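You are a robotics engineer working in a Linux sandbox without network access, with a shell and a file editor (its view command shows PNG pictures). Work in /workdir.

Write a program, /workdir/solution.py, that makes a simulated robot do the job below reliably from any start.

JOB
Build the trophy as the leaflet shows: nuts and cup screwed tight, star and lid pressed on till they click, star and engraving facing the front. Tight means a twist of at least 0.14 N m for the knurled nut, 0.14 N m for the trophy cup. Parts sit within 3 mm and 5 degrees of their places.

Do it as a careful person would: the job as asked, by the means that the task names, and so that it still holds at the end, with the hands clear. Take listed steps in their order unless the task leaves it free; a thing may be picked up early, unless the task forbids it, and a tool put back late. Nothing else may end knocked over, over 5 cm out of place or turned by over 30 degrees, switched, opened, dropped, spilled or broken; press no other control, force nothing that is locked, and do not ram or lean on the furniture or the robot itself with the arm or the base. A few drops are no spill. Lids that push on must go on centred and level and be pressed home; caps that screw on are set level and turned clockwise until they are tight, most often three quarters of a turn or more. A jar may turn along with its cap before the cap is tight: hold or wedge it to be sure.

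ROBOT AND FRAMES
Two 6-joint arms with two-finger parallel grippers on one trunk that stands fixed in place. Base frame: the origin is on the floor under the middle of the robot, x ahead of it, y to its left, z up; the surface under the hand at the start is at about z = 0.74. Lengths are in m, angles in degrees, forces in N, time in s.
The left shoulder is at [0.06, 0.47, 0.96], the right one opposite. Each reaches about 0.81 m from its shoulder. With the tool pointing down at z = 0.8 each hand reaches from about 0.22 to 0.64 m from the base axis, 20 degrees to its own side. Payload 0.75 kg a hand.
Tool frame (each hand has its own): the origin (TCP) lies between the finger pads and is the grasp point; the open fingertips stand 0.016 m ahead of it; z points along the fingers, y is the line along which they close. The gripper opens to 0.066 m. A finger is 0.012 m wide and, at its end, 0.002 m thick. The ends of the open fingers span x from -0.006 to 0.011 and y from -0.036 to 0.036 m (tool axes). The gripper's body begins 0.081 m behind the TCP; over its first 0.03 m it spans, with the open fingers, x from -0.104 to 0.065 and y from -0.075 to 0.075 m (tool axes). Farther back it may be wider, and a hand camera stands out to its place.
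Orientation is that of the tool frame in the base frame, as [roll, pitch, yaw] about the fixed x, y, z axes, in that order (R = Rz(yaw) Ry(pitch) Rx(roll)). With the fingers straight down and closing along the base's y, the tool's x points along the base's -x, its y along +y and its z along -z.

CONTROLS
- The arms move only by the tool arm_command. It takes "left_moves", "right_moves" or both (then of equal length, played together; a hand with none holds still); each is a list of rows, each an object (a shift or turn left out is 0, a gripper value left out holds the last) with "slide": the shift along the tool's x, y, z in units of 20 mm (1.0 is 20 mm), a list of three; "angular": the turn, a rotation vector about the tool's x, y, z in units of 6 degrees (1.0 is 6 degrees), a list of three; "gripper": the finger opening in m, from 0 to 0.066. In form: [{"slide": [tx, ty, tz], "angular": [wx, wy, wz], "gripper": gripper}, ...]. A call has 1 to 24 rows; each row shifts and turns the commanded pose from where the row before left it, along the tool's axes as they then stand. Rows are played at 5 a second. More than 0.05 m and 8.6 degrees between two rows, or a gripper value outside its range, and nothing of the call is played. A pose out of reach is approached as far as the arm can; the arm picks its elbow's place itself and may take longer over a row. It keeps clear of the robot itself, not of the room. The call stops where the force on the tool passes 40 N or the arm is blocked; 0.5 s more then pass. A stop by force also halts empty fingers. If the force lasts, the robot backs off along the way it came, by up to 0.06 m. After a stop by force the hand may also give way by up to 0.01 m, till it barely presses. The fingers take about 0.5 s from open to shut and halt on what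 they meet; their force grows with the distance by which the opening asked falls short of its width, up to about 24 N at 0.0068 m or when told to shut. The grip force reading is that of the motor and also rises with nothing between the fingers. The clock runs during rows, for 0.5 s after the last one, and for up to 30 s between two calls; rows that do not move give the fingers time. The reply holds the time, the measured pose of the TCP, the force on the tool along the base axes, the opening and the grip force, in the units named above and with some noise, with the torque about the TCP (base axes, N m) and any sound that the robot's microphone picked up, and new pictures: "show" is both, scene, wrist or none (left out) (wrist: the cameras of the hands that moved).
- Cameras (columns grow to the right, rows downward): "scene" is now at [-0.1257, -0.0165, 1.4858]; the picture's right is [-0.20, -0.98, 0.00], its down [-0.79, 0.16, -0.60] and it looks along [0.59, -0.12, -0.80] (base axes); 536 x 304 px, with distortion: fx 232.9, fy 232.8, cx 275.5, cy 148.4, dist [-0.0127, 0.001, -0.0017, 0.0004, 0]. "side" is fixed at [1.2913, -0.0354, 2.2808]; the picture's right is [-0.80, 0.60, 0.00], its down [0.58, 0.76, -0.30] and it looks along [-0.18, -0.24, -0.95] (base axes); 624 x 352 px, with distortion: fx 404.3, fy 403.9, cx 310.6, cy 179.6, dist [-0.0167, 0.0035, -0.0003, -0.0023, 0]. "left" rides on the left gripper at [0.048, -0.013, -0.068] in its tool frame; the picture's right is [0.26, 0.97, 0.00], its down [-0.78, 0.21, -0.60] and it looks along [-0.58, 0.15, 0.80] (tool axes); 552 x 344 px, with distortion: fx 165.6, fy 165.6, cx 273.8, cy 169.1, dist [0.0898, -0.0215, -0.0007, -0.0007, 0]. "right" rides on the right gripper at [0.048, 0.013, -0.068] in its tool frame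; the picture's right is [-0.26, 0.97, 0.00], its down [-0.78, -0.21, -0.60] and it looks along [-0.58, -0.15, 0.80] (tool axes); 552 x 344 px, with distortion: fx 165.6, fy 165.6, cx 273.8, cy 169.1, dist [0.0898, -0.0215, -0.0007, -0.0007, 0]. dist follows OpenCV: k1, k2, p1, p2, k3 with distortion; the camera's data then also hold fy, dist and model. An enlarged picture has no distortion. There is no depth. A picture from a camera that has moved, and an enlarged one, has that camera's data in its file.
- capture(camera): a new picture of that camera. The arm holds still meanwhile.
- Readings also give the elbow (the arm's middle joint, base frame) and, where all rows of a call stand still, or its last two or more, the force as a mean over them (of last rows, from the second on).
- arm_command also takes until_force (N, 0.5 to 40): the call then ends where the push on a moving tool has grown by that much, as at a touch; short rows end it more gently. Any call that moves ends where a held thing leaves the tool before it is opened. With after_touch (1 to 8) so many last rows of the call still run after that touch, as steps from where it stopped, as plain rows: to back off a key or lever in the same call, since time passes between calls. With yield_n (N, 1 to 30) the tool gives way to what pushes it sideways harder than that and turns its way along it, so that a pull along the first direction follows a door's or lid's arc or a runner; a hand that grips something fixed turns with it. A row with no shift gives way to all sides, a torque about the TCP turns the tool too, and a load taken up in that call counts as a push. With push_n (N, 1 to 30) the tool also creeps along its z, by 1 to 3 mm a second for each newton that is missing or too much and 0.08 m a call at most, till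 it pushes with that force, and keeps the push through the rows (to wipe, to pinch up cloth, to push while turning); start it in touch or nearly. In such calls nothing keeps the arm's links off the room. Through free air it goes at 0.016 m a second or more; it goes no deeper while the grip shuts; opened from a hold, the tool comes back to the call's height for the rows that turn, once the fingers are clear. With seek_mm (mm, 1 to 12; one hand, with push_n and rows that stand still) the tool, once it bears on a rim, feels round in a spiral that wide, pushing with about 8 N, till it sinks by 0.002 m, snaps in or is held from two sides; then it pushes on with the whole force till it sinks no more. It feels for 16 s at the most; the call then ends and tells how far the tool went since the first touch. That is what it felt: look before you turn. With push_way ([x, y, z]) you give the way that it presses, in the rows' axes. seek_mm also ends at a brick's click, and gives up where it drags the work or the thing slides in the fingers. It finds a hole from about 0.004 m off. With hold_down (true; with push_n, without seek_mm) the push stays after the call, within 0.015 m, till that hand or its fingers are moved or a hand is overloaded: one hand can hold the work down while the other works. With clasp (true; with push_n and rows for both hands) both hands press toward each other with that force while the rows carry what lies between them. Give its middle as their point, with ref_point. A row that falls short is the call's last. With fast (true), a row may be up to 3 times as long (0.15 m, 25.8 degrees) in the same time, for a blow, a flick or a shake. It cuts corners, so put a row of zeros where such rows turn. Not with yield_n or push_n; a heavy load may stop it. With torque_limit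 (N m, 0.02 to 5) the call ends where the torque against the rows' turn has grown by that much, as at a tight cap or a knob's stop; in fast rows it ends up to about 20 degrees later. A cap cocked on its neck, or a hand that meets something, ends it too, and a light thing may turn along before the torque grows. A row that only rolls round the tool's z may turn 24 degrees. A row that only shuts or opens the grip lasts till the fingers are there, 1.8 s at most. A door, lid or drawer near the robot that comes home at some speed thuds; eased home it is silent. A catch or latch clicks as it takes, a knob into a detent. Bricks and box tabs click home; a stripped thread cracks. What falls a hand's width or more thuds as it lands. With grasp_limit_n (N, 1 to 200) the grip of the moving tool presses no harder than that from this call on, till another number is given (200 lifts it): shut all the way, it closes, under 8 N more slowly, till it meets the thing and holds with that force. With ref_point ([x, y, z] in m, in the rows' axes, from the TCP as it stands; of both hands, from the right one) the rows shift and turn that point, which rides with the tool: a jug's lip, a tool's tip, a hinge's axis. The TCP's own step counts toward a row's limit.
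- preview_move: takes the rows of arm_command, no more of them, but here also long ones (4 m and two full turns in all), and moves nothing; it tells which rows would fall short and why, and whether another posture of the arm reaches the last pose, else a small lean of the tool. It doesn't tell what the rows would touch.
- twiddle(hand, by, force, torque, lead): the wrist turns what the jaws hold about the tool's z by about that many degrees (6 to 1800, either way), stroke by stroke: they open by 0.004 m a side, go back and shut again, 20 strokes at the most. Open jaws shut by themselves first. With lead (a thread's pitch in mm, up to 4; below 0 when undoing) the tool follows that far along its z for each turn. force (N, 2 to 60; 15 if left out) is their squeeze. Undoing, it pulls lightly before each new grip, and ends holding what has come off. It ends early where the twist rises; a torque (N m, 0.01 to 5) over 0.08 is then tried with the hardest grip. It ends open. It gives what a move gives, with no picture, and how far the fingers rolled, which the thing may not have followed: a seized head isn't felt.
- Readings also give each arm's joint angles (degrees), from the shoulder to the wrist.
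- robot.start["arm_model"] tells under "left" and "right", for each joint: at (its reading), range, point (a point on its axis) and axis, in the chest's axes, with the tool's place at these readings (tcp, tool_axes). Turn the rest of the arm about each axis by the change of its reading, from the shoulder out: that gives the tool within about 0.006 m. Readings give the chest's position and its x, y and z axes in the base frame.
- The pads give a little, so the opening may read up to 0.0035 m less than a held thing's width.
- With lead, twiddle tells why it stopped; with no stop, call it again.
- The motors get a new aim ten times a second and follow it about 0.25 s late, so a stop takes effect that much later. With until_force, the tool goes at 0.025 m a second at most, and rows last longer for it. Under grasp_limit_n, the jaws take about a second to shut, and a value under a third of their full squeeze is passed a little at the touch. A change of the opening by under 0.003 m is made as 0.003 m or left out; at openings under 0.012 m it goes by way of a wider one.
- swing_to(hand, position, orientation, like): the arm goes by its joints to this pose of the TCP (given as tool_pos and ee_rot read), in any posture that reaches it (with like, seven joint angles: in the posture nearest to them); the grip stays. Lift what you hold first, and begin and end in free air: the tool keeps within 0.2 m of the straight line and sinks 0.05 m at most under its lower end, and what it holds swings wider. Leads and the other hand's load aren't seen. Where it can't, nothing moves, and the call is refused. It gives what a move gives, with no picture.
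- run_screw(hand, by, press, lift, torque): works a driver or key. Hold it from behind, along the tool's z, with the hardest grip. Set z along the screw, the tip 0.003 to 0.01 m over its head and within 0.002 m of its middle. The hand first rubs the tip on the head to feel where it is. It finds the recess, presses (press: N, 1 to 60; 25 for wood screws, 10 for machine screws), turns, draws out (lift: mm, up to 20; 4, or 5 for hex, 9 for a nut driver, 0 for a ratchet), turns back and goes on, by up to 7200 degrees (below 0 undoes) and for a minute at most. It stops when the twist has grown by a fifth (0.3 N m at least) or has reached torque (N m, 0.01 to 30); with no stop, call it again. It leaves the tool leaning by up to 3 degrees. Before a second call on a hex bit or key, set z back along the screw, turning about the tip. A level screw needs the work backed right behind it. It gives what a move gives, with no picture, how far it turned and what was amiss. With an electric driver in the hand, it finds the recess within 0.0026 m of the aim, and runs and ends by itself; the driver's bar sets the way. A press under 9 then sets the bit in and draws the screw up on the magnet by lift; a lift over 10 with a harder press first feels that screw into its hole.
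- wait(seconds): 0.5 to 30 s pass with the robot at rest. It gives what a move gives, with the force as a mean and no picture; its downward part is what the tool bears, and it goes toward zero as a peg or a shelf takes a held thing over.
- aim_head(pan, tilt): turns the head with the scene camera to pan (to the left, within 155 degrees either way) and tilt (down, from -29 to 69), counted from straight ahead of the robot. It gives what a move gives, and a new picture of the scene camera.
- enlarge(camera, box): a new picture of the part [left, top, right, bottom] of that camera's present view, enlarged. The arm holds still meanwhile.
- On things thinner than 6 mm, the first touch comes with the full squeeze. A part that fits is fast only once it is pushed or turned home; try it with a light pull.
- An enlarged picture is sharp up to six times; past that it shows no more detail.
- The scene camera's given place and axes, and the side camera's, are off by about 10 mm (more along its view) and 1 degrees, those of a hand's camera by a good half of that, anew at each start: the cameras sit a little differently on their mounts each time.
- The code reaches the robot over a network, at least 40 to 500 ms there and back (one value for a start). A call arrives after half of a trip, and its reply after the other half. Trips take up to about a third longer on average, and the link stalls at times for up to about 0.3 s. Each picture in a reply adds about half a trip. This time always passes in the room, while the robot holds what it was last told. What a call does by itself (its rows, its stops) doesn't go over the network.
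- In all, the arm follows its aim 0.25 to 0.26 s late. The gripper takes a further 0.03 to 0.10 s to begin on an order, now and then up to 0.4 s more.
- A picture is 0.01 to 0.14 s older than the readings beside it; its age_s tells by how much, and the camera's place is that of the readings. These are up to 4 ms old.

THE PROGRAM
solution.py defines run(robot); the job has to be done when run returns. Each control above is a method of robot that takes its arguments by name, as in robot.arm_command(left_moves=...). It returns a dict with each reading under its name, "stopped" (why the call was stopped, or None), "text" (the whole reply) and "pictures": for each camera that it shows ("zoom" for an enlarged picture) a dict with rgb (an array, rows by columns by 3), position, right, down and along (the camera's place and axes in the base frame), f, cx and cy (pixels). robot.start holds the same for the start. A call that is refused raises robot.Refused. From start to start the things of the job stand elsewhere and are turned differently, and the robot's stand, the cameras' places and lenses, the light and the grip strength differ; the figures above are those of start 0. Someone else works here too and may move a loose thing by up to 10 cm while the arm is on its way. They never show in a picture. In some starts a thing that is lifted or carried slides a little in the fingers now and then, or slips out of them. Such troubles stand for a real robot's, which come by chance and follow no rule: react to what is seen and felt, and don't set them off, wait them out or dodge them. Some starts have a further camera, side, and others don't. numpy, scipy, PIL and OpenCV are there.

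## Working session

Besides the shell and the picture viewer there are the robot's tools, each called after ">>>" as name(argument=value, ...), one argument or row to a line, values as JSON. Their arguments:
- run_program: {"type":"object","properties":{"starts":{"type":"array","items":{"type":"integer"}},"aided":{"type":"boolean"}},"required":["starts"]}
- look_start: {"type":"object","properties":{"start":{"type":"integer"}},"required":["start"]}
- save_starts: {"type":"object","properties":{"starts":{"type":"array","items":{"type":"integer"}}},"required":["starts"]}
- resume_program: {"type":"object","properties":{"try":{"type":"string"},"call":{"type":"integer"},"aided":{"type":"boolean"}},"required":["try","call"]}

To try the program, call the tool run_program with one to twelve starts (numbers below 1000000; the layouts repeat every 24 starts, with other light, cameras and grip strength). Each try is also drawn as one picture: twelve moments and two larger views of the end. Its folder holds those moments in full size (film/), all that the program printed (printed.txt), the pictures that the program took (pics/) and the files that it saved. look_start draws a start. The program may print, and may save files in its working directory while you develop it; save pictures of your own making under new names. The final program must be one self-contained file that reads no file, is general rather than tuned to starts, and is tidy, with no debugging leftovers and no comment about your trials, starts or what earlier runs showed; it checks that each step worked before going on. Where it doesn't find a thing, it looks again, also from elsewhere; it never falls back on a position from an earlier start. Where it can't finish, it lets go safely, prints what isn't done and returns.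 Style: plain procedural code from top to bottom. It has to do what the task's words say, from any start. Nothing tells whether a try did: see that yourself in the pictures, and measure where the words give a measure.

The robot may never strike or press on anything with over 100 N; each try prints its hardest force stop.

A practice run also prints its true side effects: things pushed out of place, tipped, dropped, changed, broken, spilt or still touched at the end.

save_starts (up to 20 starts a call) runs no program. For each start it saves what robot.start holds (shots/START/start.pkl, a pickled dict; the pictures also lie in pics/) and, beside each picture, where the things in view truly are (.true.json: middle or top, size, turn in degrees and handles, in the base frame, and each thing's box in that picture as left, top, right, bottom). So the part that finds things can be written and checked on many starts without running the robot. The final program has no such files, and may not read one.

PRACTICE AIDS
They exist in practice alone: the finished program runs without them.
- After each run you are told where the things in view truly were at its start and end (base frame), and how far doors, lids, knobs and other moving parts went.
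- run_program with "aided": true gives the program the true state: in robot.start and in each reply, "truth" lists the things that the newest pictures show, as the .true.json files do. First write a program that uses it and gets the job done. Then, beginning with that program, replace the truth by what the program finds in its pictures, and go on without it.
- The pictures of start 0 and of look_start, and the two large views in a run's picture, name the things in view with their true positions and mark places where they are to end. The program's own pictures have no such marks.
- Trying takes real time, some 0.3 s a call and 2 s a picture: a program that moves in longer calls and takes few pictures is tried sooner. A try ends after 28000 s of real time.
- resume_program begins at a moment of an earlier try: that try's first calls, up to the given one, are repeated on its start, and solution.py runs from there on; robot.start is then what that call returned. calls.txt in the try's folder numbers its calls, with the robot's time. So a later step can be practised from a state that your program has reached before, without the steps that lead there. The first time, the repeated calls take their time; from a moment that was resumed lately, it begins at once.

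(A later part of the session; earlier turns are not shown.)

```bash
cd /workdir; cat src/h_plan.py
```

```text
# ---------------------------------------------------------------- planning
# The pads take a part at one of its holds: (point on the part, width there, how awkward it is), in millimetres.

PAD = np.array([3.5, 0, 11]) * MM
HOLDS = {'foot': [((0, 0, 7.3), 46, 0)], 'riser': [((0, 0, 7.3), 36, 0)], 'collar': [((0, 0, 7.3), 38, 0)],
         'nut': [((0, 0, 9), 24.2, 0)], 'short column': [((0, 0, 18), 25.6, 0)],
         'tall column': [((0, 0, 35), 33.2, 0), ((0, 0, 55), 33.2, 0.2)], 'cup': [((0, 0, 54), 54, 0)],
         'lid': [((0, 0, 28.5), 15.8, 0)], 'star': [((0, 0, 9.5), 25, 0)],
         'deck': [((0, 0, 38), 5, 0), ((0, 0, 58), 5, 0.3)],
         'plate': [((0, y, 23), 4, abs(y) / 60) for y in (-30, -15, 0, 15, 30)]}
HEADINGS = {'star': range(0, 180, 12), 'deck': range(0, 180, 7), 'plate': (90, 270)}
BACK = 0.045
LIFT = 0.030
RELAY_COST = 3.0
JOINT_RANGE = np.array([[-170, 170], [-95, 67], [26, 160], [-150, 150], [14, 122], [-172, 172]]) * DEG


def distance_field(solid, step):
    low, high = solid['corners'].min(0) - 0.03, solid['corners'].max(0) + 0.03
    grid = np.stack(np.meshgrid(*[np.arange(a, b, step) for a, b in zip(low, high)], indexing='ij'), -1)
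    gaps = [np.min([(layer @ p['planes'][:, :3].T + p['planes'][:, 3]).max(-1) for p in solid['pieces']], axis=0)
            for layer in grid]
    return {'low': low - step / 2, 'step': step, 'gaps': np.array(gaps, np.float32)}


def clearances(solid, poses, points):
    """For each pose of the solid its distance from the nearest of the points, up to 30 mm."""
    if 'field' not in solid:
        solid['field'] = distance_field(solid, (solid['radius'] + 0.03) / 60)
    field, gaps = solid['field'], np.full(len(poses), 0.03)
    for first in range(0, len(poses), 100):
        some = poses[first:first + 100]
        middles = some[:, :3, :3] @ solid['middle'] + some[:, :3, 3]
        which, near = np.nonzero(cdist(middles, points) < solid['radius'] + 0.03)
        local = np.einsum('ni,nij->nj', points[near] - some[which, :3, 3], some[which, :3, :3])
        cells = ((local - field['low']) / field['step']).astype(int).clip(0, np.array(field['gaps'].shape) - 1)
        np.minimum.at(gaps, first + which, field['gaps'][tuple(cells.T)].astype(float))
    return gaps


def heights(solid, poses):
    """For each pose of the solid the height of its lowest corner over the mat or the table."""
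    corners = poses[:, :3, :3] @ solid['corners'].T + poses[:, :3, 3:]
    on_mat = np.all(np.abs(corners[:, :2]) < MAT_HALF[:, None] + MM, axis=1)
    return (corners[:, 2] - np.where(on_mat, 0, TABLE_Z)).min(1)


def moved(poses, shifts):
    poses = poses.copy()
    poses[..., :3, 3] += shifts
    return poses


def forearms(arm, q):
    q, poses = q + arm['offsets'], np.tile(np.eye(4), (len(q), 1, 1))
    poses[:, :3, :3] = spin(2, q[:, 0]) @ spin(1, q[:, 1] + q[:, 2])
    upper = (spin(2, q[:, 0]) @ spin(1, q[:, 1] + arm['crook']))[:, :, 2]
    return arm['stand'] @ moved(poses, arm['shoulder'] + upper * arm['upper'] + poses[:, :3, 2] * arm['fore'])


def trunk_gaps(arm, tools):
    """For each pose the room between the hand and the robot's own deck and shoulder mounts."""
    tools = inverse(arm['stand']) @ tools
    x, y, z = np.moveaxis(tools[:, :3, :3] @ HAND_BODY[arm['hand']]['skin'].T + tools[:, :3, 3:], 1, 0)
    return np.minimum(np.maximum(x - 0.185, z - 0.860), np.maximum(np.hypot(x - 0.06, np.abs(y) - 0.47) - 0.12, z - 0.93)).min(1)


def hand_gaps(arm, tools, q, openings, points):
    """The room that hand and forearm have to spare in each pose; the fingertips may come close to the ground."""
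    body = HAND_BODY[arm['hand']]
    fingers = {side: moved(tools, side * tools[:, :3, 1] * openings[:, None] / 2) for side in FINGERS}
    gaps = np.minimum(heights(body, tools) - 4 * MM, 3 * trunk_gaps(arm, tools))
    gaps[np.minimum(*[heights(FINGERS[side], fingers[side]) for side in FINGERS]) < 0.2 * MM] = -MM
    for solid, poses, margin in [(FINGERS[side], fingers[side], 1.5 * MM) for side in FINGERS] + [
            (body, tools, 4 * MM), (FOREARM, forearms(arm, q), 8 * MM)]:
        if len(points):
            gaps[gaps > 0] = np.minimum(gaps[gaps > 0], clearances(solid, poses[gaps > 0], points) - margin)
    return gaps


def joint_room(q):
    return np.minimum(q - JOINT_RANGE[:, 0], JOINT_RANGE[:, 1] - q).min(-1)


def pose_costs(arm, tools, openings, points):
    """How awkward each pose is, from 0 to 4, by its nearness to the joints' limits and to things; else infinite."""
    q, costs = joints_for(arm, tools), np.full(len(tools), np.inf)
    room = joint_room(q)
    live = room > 0
    gaps = hand_gaps(arm, tools[live], q[live], openings[live], points)
    costs[live] = np.where(gaps > 0, 2 * np.exp(-room[live] / (9 * DEG)) + 2 * np.exp(-np.abs(gaps) / (5 * MM)), np.inf)
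    return costs


def symmetries(name):
    angles = range(0, 360, 10 if name in ROUND else 360 if name == 'plate' else 180)
    alike = [pose(R=spin(2, angle * DEG)) for angle in angles]
    if name in REVERSIBLE:
        alike += [pose(2 * SOLIDS[name]['middle'], spin(0, np.pi)) @ T for T in alike]
    return np.array(alike)


def grips_of(name):
    """The kinds of grip on a part, as poses of the tool in the part's frame, with their widths and costs."""
    kinds = []
    for (point, width, cost), heading, lean, over in product(HOLDS[name], HEADINGS.get(name, [0]),
                                                             np.arange(0, 136, 5), (0, 1)):
        R = spin(2, heading * DEG) @ spin(1, -lean * DEG) @ np.diag([-1, 1, -1]) @ spin(2, over * np.pi)
        kinds.append((pose(np.array(point) * MM - R @ PAD, R), width * MM, cost + lean / 100 + 0.7 * over))
    tools, widths, costs = (np.array(column) for column in zip(*kinds))
    clear = np.ones(len(tools), bool)
    for side, finger in FINGERS.items():
        fingers = moved(tools, side * tools[:, :3, 1] * widths[:, None] / 2)
        clear &= clearances(finger, fingers, SOLIDS[name]['skin']) > -1.2 * MM
    return {'tools': tools[clear], 'widths': widths[clear], 'costs': costs[clear]}


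def wider(width):
    return np.minimum(width + 12 * MM, OPEN)


def backed(tools, distance=BACK):
    """The poses drawn back from a grip, half upward and half along the fingers."""
    return moved(tools, distance * unit(UP - tools[..., :3, 2]))


def grip_costs(arm, name, grips, T, rise, points):
    """Costs, by kind of grip and symmetry, of coming to the part at pose T and of raising or lowering it there."""
    alike = symmetries(name)
    tools = (T @ alike[None] @ grips['tools'][:, None]).reshape(-1, 4, 4)
    widths, costs = np.repeat(grips['widths'], len(alike)), np.zeros(len(tools))
    with_part = np.vstack([points, apply(T, SOLIDS[name]['skin'])]) if len(points) else points
    lifts = np.linspace(rise, 0, int(rise / 0.035) + 2)[:-1] if len(points) else [rise]
    backs = (0, BACK, BACK / 3, 2 * BACK / 3) if len(points) else (0, BACK)
    for back, lift in [(back, 0) for back in backs] + [(0, lift) for lift in lifts]:
        live = np.isfinite(costs)
        at = moved(backed(tools[live], back), lift * UP)
        costs[live] = np.maximum(costs[live], pose_costs(arm, at, widths[live], points) if lift
                                 else pose_costs(arm, at, wider(widths[live]), with_part))
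    return costs.reshape(-1, len(alike))


def goal_pose(goal):
    """Where the part is to end: upright, on its support as that was last seen."""
    T = goal['support']['T'] @ goal['offset']
    return pose(T[:3, 3], least_turn(T[:3, 2], UP * np.sign(T[2, 2])) @ T[:3, :3])


def goal_costs(arm, grips, goal, points):
    costs = grip_costs(arm, goal['name'], grips, goal_pose(goal), goal['entry'] + 12 * MM, points)
    if goal['finish'] == 'screw':
        costs[:, :36] = np.max([np.roll(costs[:, :36], step, axis=1) for step in range(6)], axis=0)
        costs[:, 36:] = np.inf
    return costs


def obstacles(job, without=None):
    """Points on all that stands on the table, and along the mat's rim."""
    rim = MAT_ROWS[MAT_ROWS[:, 6] == 0, :3] - 2.5 * MM * UP
    return np.vstack([rim] + [apply(T, solid['skin']) for solid, T in bodies_of(job, without)])


def relay_poses(part, points):
    """Poses on the free spots of the mat in which the part can be set down for another grip."""
    name, solid = part['name'], SOLIDS[part['name']]
    rests = [np.eye(3)] if name in ROUND else [spin(2, yaw * DEG) for yaw in range(0, 180, 30)]
    if abs(part['T'][2, 2]) < 0.7:
        rests += [spin(2, yaw * DEG) @ spin(1, tilt * DEG) for tilt, _ in USUAL_RESTS.get(name, []) if tilt
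                  for yaw in range(0, 180 if name in REVERSIBLE else 360, 30)]
    standing, poses = points[points[:, 2] > 0, :2], []
    for x, y, R in product(np.arange(-0.24, -0.05, 0.05), np.arange(-0.36, 0.37, 0.045), rests):
        T = pose([x, y, 0] - R @ solid['middle'], R)
        T = shifted(T, -UP * apply(T, solid['corners'])[:, 2].min())
        outline = apply(T, solid['corners'][::3])[:, :2]
        near = standing[np.abs(standing - [x, y]).max(1) < solid['radius'] + 0.02]
        if name != 'plate' and outline[:, 0].min() > 2 * MM - MAT_HALF[0] and cdist(outline, near).min(initial=1) > 0.02:
            poses.append(T)
    return poses


def best_relay(arms, name, grips, takes, ends, poses, points, limit):
    """The set-down with which the easiest way to the goal, by one or two set-downs, begins: (cost, pose, costs)."""
    def costs_at(T, among):
        return np.array([grip_costs(arm, name, grips, T, LIFT, among) for arm in arms])

    table, checked = np.array([costs_at(T, points[:0]).min(2) for T in poses]), {}
    while poses:
        last = (table + ends).min((1, 2))
        onward = (table + last[:, None, None]).min(0) + grips['costs'] + RELAY_COST
        totals = (table + takes).min((1, 2)) + RELAY_COST + np.minimum(last, (table + onward).min((1, 2)))
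        best = totals.argmin()
        if totals[best] >= limit or len(checked) > 25:
            break
        if best in checked:
            return totals[best], poses[best], checked[best]
        checked[best] = costs_at(poses[best], points)
        table[best] = checked[best].min(2)
    return np.inf, None, None


def plan_move(job, parts, goals):
    """The first move on the easiest way to bring one of the parts to one of the goals; None if there is no way."""
    arms, name, options = job['arms'], parts[0]['name'], []
    grips, alike = grips_of(name), symmetries(name)
    tables = []
    for part in parts:
        points = obstacles(job, part)
        takes = np.array([grip_costs(arm, name, grips, part['T'], LIFT, points) for arm in arms])
        ends = [np.array([goal_costs(arm, grips, goal, points) for arm in arms]) for goal in goals]
        tables.append((part, points, takes, ends))
        options += [((takes.min(2) + end.min(2) + grips['costs']).min(), part, takes, goal, goal_pose(goal), end)
                    for goal, end in zip(goals, ends)]
    for part, points, takes, ends in tables:
        limit = min(option[0] for option in options)
        if limit > RELAY_COST + 2.5:
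            cost, T, end = best_relay(arms, name, grips, takes.min(2) + grips['costs'],
                                      np.min(ends, axis=(0, 3)) + grips['costs'], relay_poses(part, points), points, limit)
            options.append((cost, part, takes, None, T, end))
    cost, part, takes, goal, T, end = min(options, key=lambda option: option[0])
    if not np.isfinite(cost):
        return None
    hand, kind = np.unravel_index((takes.min(2) + end.min(2) + grips['costs']).argmin(), takes.shape[:2])
    part['T'] = part['T'] @ alike[takes[hand, kind].argmin()]
    return {'arm': arms[hand], 'part': part, 'grip': grips['tools'][kind], 'width': grips['widths'][kind],
            'opening': wider(grips['widths'][kind]),
            'goal': goal, 'rest': T, 'turn': alike[end[hand, kind].argmin()], 'cost': cost}


def plan_stroke(job, part):
    """The hand and the grip with which the upright part can be turned farthest clockwise; None if there is none."""
    name, points, options = part['name'], obstacles(job, part), []
    grips, alike = grips_of(name), symmetries(name)[:36]
    for arm in job['arms']:
        costs = grip_costs(arm, name, grips, part['T'], 0, points)[:, :36]
        q = joints_for(arm, part['T'] @ alike[None] @ grips['tools'][:, None])
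        costs[np.abs(q - np.roll(q, 1, axis=1)).max(2) > 35 * DEG] = np.inf
        for steps in range(3, 15):
            worst = np.max([np.roll(costs, step, axis=1) for step in range(steps + 1)], axis=0)
            totals = worst + grips['costs'][:, None] + 30 / steps + 0.5 * arm['parked']
            kind, first = np.unravel_index(totals.argmin(), totals.shape)
            options.append({'cost': totals.min(), 'arm': arm, 'grip': alike[first] @ grips['tools'][kind],
                            'width': grips['widths'][kind], 'angle': steps * 10 * DEG})
    best = min(options, key=lambda option: option['cost'])
    return best if np.isfinite(best['cost']) else None


def path_gaps(arm, path, opening, points):
    tools = np.array([tool_at(arm, q) for q in path])
    gaps = hand_gaps(arm, tools, np.array(path), np.full(len(path), opening), points)
    lowest = np.minimum(*[heights(solid, tools @ T) for solid, T in fingers_at(np.eye(4), opening)])
    if arm['held']:
        solid, poses = SOLIDS[arm['held']['name']], tools @ arm['held']['in hand']
        gaps = np.minimum(gaps, np.minimum(heights(solid, poses), clearances(solid, poses, points)))
    return np.minimum(gaps, lowest), tools[:, :3, 3]


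def route(job, arm, end, opening):
    """Corners of a way of the joints to the end that keeps clear of things, raised and drawn in as needed."""
    start, points, ways = arm['q'], obstacles(job), []
    for first, second, tuck in product((0, 5, 11, 20, 32), (0, 5, 11, 20, 32), (0, 20, 45)):
        vias = [q + np.array([0, -up - tuck, 1.5 * tuck, 0, 0, 0]) * DEG for q, up in ((start, first), (end, second))]
        corners = [start] + [q for q, up in zip(vias, (first, second)) if up + tuck] + [end]
        if all(q[1] > JOINT_RANGE[1, 0] and q[2] < JOINT_RANGE[2, 1] for q in vias):
            ways.append((np.linalg.norm(np.diff(corners, axis=0) * [1, 1, 0.6, 0.3, 0.3, 0.2], axis=1).sum(), corners))
    best = (-np.inf, None)
    for _, corners in sorted(ways, key=lambda way: way[0]):
        gaps, places = path_gaps(arm, [start] + joint_steps(arm, corners, 0.012, 4 * DEG), opening, points)
        gone = np.r_[0, np.cumsum(np.linalg.norm(np.diff(places, axis=0), axis=1))]
        wanted = np.minimum(np.minimum(gaps[0] + 0.15 * gone, gaps[-1] + 0.15 * (gone[-1] - gone)) - 2.5 * MM, 0.020)
        shortfalls = np.minimum(gaps - wanted, 0) / np.maximum(wanted, 3 * MM)
        if shortfalls.min() == 0:
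            return corners
        merit = shortfalls.min() + 0.1 * shortfalls.sum()
        if merit > best[0] + 0.03 and gaps.min() >= min(gaps[0], gaps[-1], 3 * MM) - MM:
            best = (merit, corners)
    return best[1]
```

```bash
cd /workdir; cat src/i_look.py src/j_hands.py
```

```text
# ---------------------------------------------------------------- looking

def bodies_of(job, without=None):
    """All that stands on the table, as (solid, pose) pairs."""
    parts = [part for part in job['parts'] if part is not without and part['state'] in ('loose', 'placed')]
    return job['fixtures'] + [(SOLIDS[part['name']], part['T']) for part in parts]


def trophy_frame(job):
    """The trophy's straight-edged parts, which serve as landmarks."""
    return [(SOLIDS[part['name']], part['T']) for part in job['parts']
            if part['state'] == 'placed' and part['name'] in ('base', 'deck')]


def corners_of(part, margin=0.0):
    corners = apply(part['T'], SOLIDS[part['name']]['corners'])
    return np.vstack([corners + margin * way for way in np.vstack([np.eye(3)[:2], -np.eye(3)[:2]])])


def enlarged(job, camera, lens, points, widest):
    """An enlarged picture of the camera that shows the points, as far as they lie in the widest share of its view."""
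    pixels = project(lens, points).clip(0, lens['size'])
    share = np.clip(1.1 * (np.ptp(pixels, axis=0) / lens['size']).max(), 0.2, widest)
    half = share * lens['size'] / 2
    middle = ((pixels.min(0) + pixels.max(0)) / 2).clip(half, lens['size'] - half)
    box = [int(value) for value in np.r_[middle - half, middle + half]]
    return listen(job, job['robot'].enlarge(camera=camera, box=box))['pictures']['zoom']


def snapshot(job, arm, points, widest=0.9):
    """A view from the hand, placed by the arm's readings."""
    view = make_view(enlarged(job, arm['hand'], dict(arm['lens'], T=tool_now(arm) @ arm['mount']), points, widest))
    arm['q'] = solve_joints(arm, view['T'] @ inverse(arm['given_mount']))[0]
    return dict(view, T=tool_now(arm) @ arm['mount'], screens=fingers_at(tool_now(arm), arm['width']))


def held_body(arm):
    return [(SOLIDS[arm['held']['name']], tool_now(arm) @ arm['held']['in hand'])] if arm['held'] else []


def look(job, arm, framings, steady=None):
    """Takes a view for each framing and finds where the hand truly is; gives the views, placed accordingly."""
    views = [snapshot(job, arm, points) for points in framings]
    tool, slopes, bodies = tool_now(arm), error_slopes(arm), bodies_of(job)
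    steady = trophy_frame(job) if steady is None else steady
    screened = [dict(view, screens=view['screens'] + held_body(arm)) for view in views]
    for drift in (1, 6):
        doubt = arm['doubt'] + drift ** 2 * np.diag(np.repeat([0, 0, 0, 0.12 * DEG, 0, 0.4 * MM], 3) ** 2)
        expected = slopes @ doubt @ slopes.T
        tries = int(np.clip(np.trace(expected[:3, :3]) / MM ** 2 * 20, 100, 3500))
        fit = register(screened, bodies, steady, expected, tool[:3, 3], tries)
        if fit['share'] > 0.42 and fit['count'] > 12 and fit['surprise'] < 40:
            arm['doubt'] = doubt
            learn_errors(arm, fit['correction'] @ tool, fit['covariance'])
            return [dict(corrected(view, fit['correction']), sure=True) for view in views]
    return [dict(view, sure=False) for view in views]


def slide_trophy(job, T):
    """Notes that the base, with all that is on it, has slid over the mat to pose T."""
    slide, pivot = difference(T, job['base']['T']) * [1, 1, 0, 0, 0, 1], job['base']['T'][:3, 3]
    for part in job['parts']:
        if part['state'] == 'placed':
            part['T'] = nudged(part['T'], slide, pivot)


def look_at_trophy(job, arm, points):
    """A view that shows the points and the base; it follows the trophy, which slides a little as it is worked on."""
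    base = job['base']
    views = look(job, arm, [np.vstack([points, corners_of(base, 0.03)])], [])
    bodies, frame = bodies_of(job) + held_body(arm), trophy_frame(job)
    fit = search_pose(views, lambda seen, T: body_rows(corrected(seen, inverse(T)), bodies, frame), np.eye(4),
                      on_the_level(1.5 * MM, DEG), base['T'][:3, 3], 500, 2)
    if views[0]['sure'] and fit['share'] > 0.55 and fit['count'] > 150:
        slide_trophy(job, fit['T'] @ base['T'])
    return views


def head_view(job, points):
    """An enlarged view from the head, with the arms in it."""
    view = corrected(make_view(enlarged(job, 'scene', job['head'], points, 0.6)), job['head']['correction'])
    for arm in job['arms']:
        view['screens'] += fingers_at(tool_now(arm), arm['width']) + held_body(arm)
        view['screens'] += [(HAND_BODY[arm['hand']], tool_now(arm)), (FOREARM, forearms(arm, arm['q'][None])[0])]
    return view


def base_from_head(job):
    """The base's pose as the head sees it, near its last place or farther off; None if it isn't seen."""
    base = job['base']
    for reach, tries in ((2 * MM, 400), (12 * MM, 2500), (45 * MM, 6000)):
        view = head_view(job, corners_of(base, 0.02 + 2.5 * reach))
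        fit = fit_solid([view], SOLIDS['base'], base['T'], on_the_level(reach, reach / 0.2), bodies_of(job, base), tries)
        if fit['share'] > 0.6 and fit['count'] > 60:
            return fit['T']
    return None


def follow_trophy(job, least):
    """Checks with the head that the trophy hasn't slid by more than so much, and else notes where it is now."""
    T, corners = base_from_head(job), SOLIDS['base']['corners']
    if T is not None and np.abs(apply(T, corners) - apply(job['base']['T'], corners)).max() > least:
        slide_trophy(job, T)


def measure_mount(job, arm):
    """Finds where the hand camera truly sits from its views of the fingertips at two openings."""
    views = []
    for opening in (OPEN, 0.028):
        set_grip(job, arm, opening)
        tips = np.array(list(product((-0.03, 0.03), (-opening / 2 - 0.025, opening / 2 + 0.025), (-0.005, 0.025))))
        view = snapshot(job, arm, apply(tool_now(arm), tips), 0.6)
        views.append(dict(view, T=arm['mount'], opening=arm['width']))

    def rows_of(view, T):
        rows = finger_rows(view['opening'], apply(inverse(T), view['T'][:3, 3]))
        return rows[inside(view, project(view, apply(T, rows[:, :3])))]

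    fit = search_pose(views, rows_of, np.eye(4), spread([6 * MM, 4 * MM, 7 * MM], 0.45 * DEG), arm['mount'][:3, 3], 4000, 8)
    if fit['share'] > 0.7:
        arm['mount'] = inverse(fit['T']) @ arm['mount']
    return fit['share'] > 0.7


def nearest_rest(name, T):
    """The pose nearest to T in which the part lies flat on the table, the mat, its support or the base."""
    solid = SOLIDS[name]
    ups = [(spin(1, tilt * DEG) @ spin(2, (roll + half) * DEG))[2] for half in (0, 180)
           for tilt, roll in USUAL_RESTS.get(name, [(0, 0)]) + RARE_RESTS.get(name, []) + [(180, 0)]]
    if name in ROUND:
        ups = [np.r_[np.hypot(*up[:2]) * unit(T[2, :2]), up[2]] for up in ups]
    up = max(ups, key=lambda up: up @ T[2, :3])
    T = nudged(T, np.r_[0, 0, 0, rotvec(least_turn(T[:3, :3] @ up, UP))], apply(T, solid['middle']))
    lowest = apply(T, solid['corners'])[:, 2].min() + (0.03 * np.ptp(solid['corners'][:, 1]) / 2 if abs(up[2]) < 0.9 else 0)
    levels = np.array([TABLE_Z, 0, BASE_TOP] + [DECK_REST] * (name == 'deck'))
    return shifted(T, (levels[np.abs(levels - lowest).argmin()] - lowest) * UP)


def locate(job, views, part, reach=3 * MM):
    """Measures a part near the place where it is thought to rest; tells whether it is there."""
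    solid, T, others = SOLIDS[part['name']], part['T'], bodies_of(job, part)
    sway = (0.8 if abs(T[2, 2]) > 0.997 else 4) * DEG
    fit = fit_solid(views, solid, T, spread([reach, reach, 0.4 * reach], [sway, sway, 4 * DEG]), others, 600)
    if fit['share'] < 0.5 or fit['count'] < 40:
        return False
    part['T'], flat = fit['T'], nearest_rest(part['name'], fit['T'])
    if np.all(np.abs(difference(flat, fit['T'])[2:]) < [3 * MM, 6 * DEG, 6 * DEG, np.pi]):
        tight = spread([2 * MM, 2 * MM, 0.3 * MM], [0.2 * DEG, 0.2 * DEG, 3 * DEG])
        second = fit_solid(views, solid, flat, tight, others, guess=fit['T'])
        part['T'] = second['T'] if second['share'] > 0.85 * fit['share'] else fit['T']
    return True


def slip_spread(arm, reach):
    """How the held part may have slid: the fingers keep it centred and square to their closing line."""
    part, tool = arm['held'], tool_now(arm)
    lever = np.eye(6)
    lever[:3, 3:] = np.cross(np.eye(3), apply(tool @ part['in hand'], SOLIDS[part['name']]['middle']) - apply(tool, PAD)).T
    axes = lever @ np.kron(np.eye(2), tool[:3, :3])
    return axes @ spread(np.array([1, 0.4, 1]) * reach, np.array([0.6, 1.6, 0.6]) * reach / MM * DEG) @ axes.T


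def measure_held(job, arm, views):
    """Measures how the part sits between the fingers; tells whether it is seen there."""
    part, tool, others = arm['held'], tool_now(arm), bodies_of(job)
    solid, T = SOLIDS[part['name']], tool @ part['in hand']
    fits = [fit_solid(views, solid, T, slip_spread(arm, reach * MM), others, tries) for reach, tries in ((1, 400), (4.5, 2000))]
    fit = fits[int(fits[1]['share'] > 1.12 * fits[0]['share'] and fits[1]['count'] > 0.7 * fits[0]['count'])]
    if fit['share'] < 0.5 or fit['count'] < 30:
        return False
    slid = np.linalg.norm(apply(fit['T'], solid['corners']) - apply(T, solid['corners']), axis=1).max()
    fit = fit_solid(views, solid, T, slip_spread(arm, max(0.7 * MM, 0.4 * slid)), others, guess=fit['T'])
    part['in hand'] = inverse(tool) @ fit['T']
    return True


def survey_picture(job, lens):
    tiles = [enlarged(job, 'scene', lens, np.array([[x, y - 0.25, 0], [x, y + 0.25, 0]]), lens['f'] / 1000)
             for x in (-0.285, -0.055) for y in (-0.33, 0, 0.33)]
    return make_view(stitched(tiles))


def survey_view(job):
    """The work area as the head sees it, in one enlarged view placed by the mat's grid; None without a mat."""
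    if 'head' in job:
        return corrected(survey_picture(job, job['head']), job['head']['correction'])
    for tilt in (48, 40, 56):
        whole = make_view(job['robot'].aim_head(pan=0, tilt=tilt)['pictures']['scene'])
        mat = find_mat(whole)
        if mat is not None:
            whole = corrected(whole, inverse(mat))
            view = corrected(survey_picture(job, whole), inverse(mat))
            fit = register([view], [], [], spread([6 * MM, 6 * MM, 12 * MM], DEG), np.array([-0.15, 0, 0]), 3000)
            if fit['share'] > 0.4:
                seen = corrected(view, fit['correction'])
                job['head'] = {'T': fit['correction'] @ whole['T'], 'correction': fit['correction'] @ inverse(mat),
                               'f': whole['f'], 'centre': whole['centre'], 'size': whole['size']}
                for arm in job['arms']:
                    arm['stand'] = shifted(inverse(mat), (seen['T'] - view['T'])[:3, 3] * [1, 1, 0])
                return seen
    return None


# ---------------------------------------------------------------- handling

def travel(job, arm, end, opening=None):
    """Takes the arm to these joint angles by a clear way, setting the opening as it goes."""
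    corners = route(job, arm, end, max(arm['width'], opening or 0))
    if corners is None:
        return False
    arm['trim'] = arm['trim'] / 2
    return follow(job, arm, eased(arm['q'], joint_steps(arm, corners, 0.036)) + [end], opening)


def park(job, arm):
    if not arm['parked']:
        rest = pose([0.28, 0.52 * SIDE[arm['hand']], 1.05], np.diag([-1, 1, -1]))
        arm['parked'] = travel(job, arm, solve_joints(arm, rest)[0])
    return arm['parked']


def go_to(job, arm, tool, opening=None):
    """Parks the other arm and takes this one to the pose."""
    q = joints_for(arm, tool)
    return (joint_room(q) > -3 * DEG and all(park(job, other) for other in job['arms'] if other is not arm)
            and travel(job, arm, q, opening))


def pick(job, move):
    """Comes to the part, measures it from close by, grips it and lifts it; tells whether it is in the hand."""
    arm, part, opening = move['arm'], move['part'], move['opening']
    for _ in range(3):
        if not go_to(job, arm, backed(part['T'] @ move['grip']), opening):
            return False
        views = look(job, arm, [corners_of(part, 0.045)])
        if not locate(job, views, part):
            part['state'] = 'lost'
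            return False
        tool = part['T'] @ move['grip']
        if np.linalg.norm(difference(backed(tool), tool_now(arm)) * np.r_[1, 1, 1, 0.1, 0.1, 0.1]) < 0.008:
            break
    part['in hand'] = inverse(move['grip'])
    if not take_hold(job, arm, part, tool, move['width'], opening):
        return False
    glide(job, arm, shifted(tool_now(arm), LIFT * UP))
    return still_held(job, arm)


def take_hold(job, arm, part, tool, width, opening):
    """Goes in from the backed pose and shuts the fingers on the part; backs out again if they miss it."""
    go_in(job, arm, tool)
    part['in hand'] = inverse(tool_now(arm)) @ part['T']
    part['width'] = set_grip(job, arm, 0)
    if not -6 * MM < part['width'] - width < 2 * MM or part['width'] < MM:
        set_grip(job, arm, opening)
        glide(job, arm, backed(tool))
        return False
    part['in hand'][1, 3] -= apply(part['in hand'], apply(inverse(part['T']) @ tool, PAD))[1]
    arm['held'], part['state'] = part, 'held'
    return True


def still_held(job, arm):
    part = arm['held']
    if arm['width'] < max(part['width'] - 5 * MM, part['width'] / 2):
        arm['held'], part['state'] = None, 'lost'
    return arm['held'] is not None


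def let_go(job, arm, T, state):
    """Opens the fingers and draws the hand back from the part, which now rests at pose T."""
    part, tool = arm['held'], tool_now(arm)
    part['T'], part['state'], arm['held'] = T, state, None
    follow(job, arm, [arm['q']], free=False)
    set_grip(job, arm, wider(part['width'] + 2 * MM))
    glide(job, arm, backed(tool))


def carry(job, arm, T):
    """Carries the held part to pose T; tells whether it got there and is still in the hand."""
    return go_to(job, arm, T @ inverse(arm['held']['in hand'])) and still_held(job, arm)


def height_over(arm, seat):
    """How far the held part is above its seat, which is a pose of the tool."""
    return -miss_at(arm, seat, arm['held']['spot'])[2]


def bear_down(job, arm, seat, force, offset=np.zeros(3)):
    """Pushes the held part straight down, at the height where it is, and steers it over the seat."""
    tool = shifted(seat, offset + height_over(arm, seat) * UP)
    steer(job, arm, tool, arm['held']['spot'], tolerance(0.7, 1.5, 1.3), False, np.r_[-force * UP, 0, 0, 0])
    return height_over(arm, seat)


def lower(job, arm, seat):
    """Lowers the held part to its seat, centres it just above and lets it bear lightly; gives the height left."""
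    spot = arm['held']['spot']
    if height_over(arm, seat) > 8 * MM:
        glide(job, arm, shifted(seat, 4 * MM * UP), 5 * MM, False)
    settle(job, arm, shifted(seat, 2.5 * MM * UP), spot, tolerance(0.9, 2, 1.3), 4, False)
    steer(job, arm, seat, spot, tolerance(0.6, 1, 1.3), False)
    return bear_down(job, arm, seat, 2) if height_over(arm, seat) > 0.7 * MM else height_over(arm, seat)


def seat_for(arm, T):
    """The pose of the tool that puts the held part at pose T; the part's lowest point is the spot to steer."""
    part = arm['held']
    corners = apply(T, SOLIDS[part['name']]['corners'])
    lowest = corners[corners[:, 2] < corners[:, 2].min() + 0.5 * MM].mean(0)
    part['spot'] = apply(part['in hand'] @ inverse(T), lowest)
    return T @ inverse(part['in hand'])


def set_down(job, arm, T):
    """Sets the part down at pose T on the mat."""
    part = arm['held']
    if not carry(job, arm, shifted(T, LIFT * UP)):
        return False
    part['T'] = tool_now(arm) @ part['in hand']
    views = look(job, arm, [np.vstack([corners_of(part, 0.01), corners_of(dict(part, T=T), 0.03)])])
    measure_held(job, arm, views)
    lower(job, arm, seat_for(arm, T))
    let_go(job, arm, T, 'loose')
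    return True


def aim_at(job, arm, goal, turn):
    """Looks at the held part over its place; gives the pose of the tool in which the part would sit there."""
    part, support = arm['held'], goal['support']
    part['T'] = tool_now(arm) @ part['in hand']
    mouth = goal_pose(goal)[:3, 3] + goal['entry'] * UP
    close = np.vstack([corners_of(part, 6 * MM), mouth - 0.015 * UP])
    views = look(job, arm, [np.vstack([close, corners_of(job['base'], 0.03)]), close])
    if not measure_held(job, arm, views[1:]):
        return None
    if support is not job['base']:
        fit = fit_solid(views, SOLIDS[support['name']], support['T'], spread([0.7 * MM, 0.7 * MM, 0.4 * MM], 0.3 * DEG),
                        bodies_of(job, support) + held_body(arm))
        support['T'] = fit['T'] if fit['share'] > 0.5 else support['T']
    return seat_for(arm, goal_pose(goal) @ turn)


def enter(job, arm, seat, entry):
    """Lowers the part from just over the mouth, a little aside each time that it lands on the rim, till it is in."""
    spot = arm['held']['spot']
    for k in range(6):
        aside = 0.9 * MM * k ** 0.5 * np.array([np.cos(2.4 * k), np.sin(2.4 * k), 0])
        if k:
            steer(job, arm, shifted(seat, aside + (entry + 3 * MM) * UP), spot, tolerance(0.6, 1.5, 1.3), False)
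        settle(job, arm, shifted(seat, aside + (entry + 3 * MM) * UP), spot, tolerance(0.8, 1.5, 1.2), 4)
        for depth in np.array([1, 4, 5.5]) * MM:
            steer(job, arm, shifted(seat, aside + (entry - depth) * UP), spot, tolerance(0.6, 1.2, 1.3), False)
            if height_over(arm, seat) < entry - 2.6 * MM:
                return True
    return False


def press(job, arm, seat):
    """Pushes harder and harder till the part clicks home; tells whether it did."""
    clicks = job['clicks']
    for force in (6, 12, 16, 20, 24, 28, 31):
        bear_down(job, arm, seat, force)
        if job['clicks'] > clicks:
            return True
    return False


def thread_on(job, arm, goal, turn):
    """Brings the held part over its place and lowers it till it has entered; gives the tool's pose at the seat."""
    over = (goal['entry'] + 12 * MM) * UP
    if not carry(job, arm, shifted(goal_pose(goal) @ turn, over)):
        return None
    for _ in range(6):
        seat = aim_at(job, arm, goal, turn)
        if seat is None or not still_held(job, arm):
            return None
        near = np.linalg.norm(miss_at(arm, seat, arm['held']['spot']) * np.r_[1, 1, 0, 0.08, 0.08, 0.08]) < 6 * MM
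        if near and enter(job, arm, seat, goal['entry']):
            return seat
        glide(job, arm, shifted(seat, over), 5 * MM)
    return None


def arc(arm, tool, axis, angles):
    """The joint angles that take the tool clockwise round the upright axis through the point."""
    return [joints_for(arm, nudged(tool, np.r_[0, 0, 0, -angle * UP], axis)) for angle in angles]


def twist(job, arm, axis, angle, force, **options):
    """Turns the gripped part clockwise while pushing it down; tells whether the turn went to its end."""
    path = arc(arm, tool_now(arm), axis, np.linspace(0, angle, int(angle / (7 * DEG)) + 2)[1:])
    push = np.array([joint_slopes(arm, q, axis).T @ np.r_[-force * UP, 0, 0, 0] for q in path])
    return follow(job, arm, path, None, False, push, **options)


def quick_stroke(job, arm, tool, axis, angle, width):
    """From the pose, with open fingers: grips lightly, turns clockwise, opens and swings back."""
    speeds = np.r_[0.6, np.ones(int(angle / (21 * DEG))), 0.6]
    path = arc(arm, tool, axis, angle * np.r_[0, np.cumsum(speeds)] / speeds.sum())
    rows = [{'gripper': width - 3.5 * MM}] + rows_to(arm, aims_along(arm, arm['q'], path[1:])[0], 3)
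    aims, wanted, ways = aims_along(arm, path[-1], eased(path[-1], path[-2::-1])[:-1])
    rows += [{'gripper': min(width + 10 * MM, OPEN)}] + rows_to(arm, aims, 3)
    played = play(job, arm, rows, fast=True)
    if played:
        learn_lags(arm, wanted, ways)
    return played


def go_in(job, arm, tool):
    """Takes the open fingers from the backed pose round the part."""
    glide(job, arm, backed(tool, 12 * MM))
    settle(job, arm, backed(tool, 12 * MM), PAD, tolerance(1.2, 1.5, 1.5), 3)
    glide(job, arm, tool, 4 * MM, False)
    settle(job, arm, tool, PAD, tolerance(1.3, 1.3, 2), 3, False)
```

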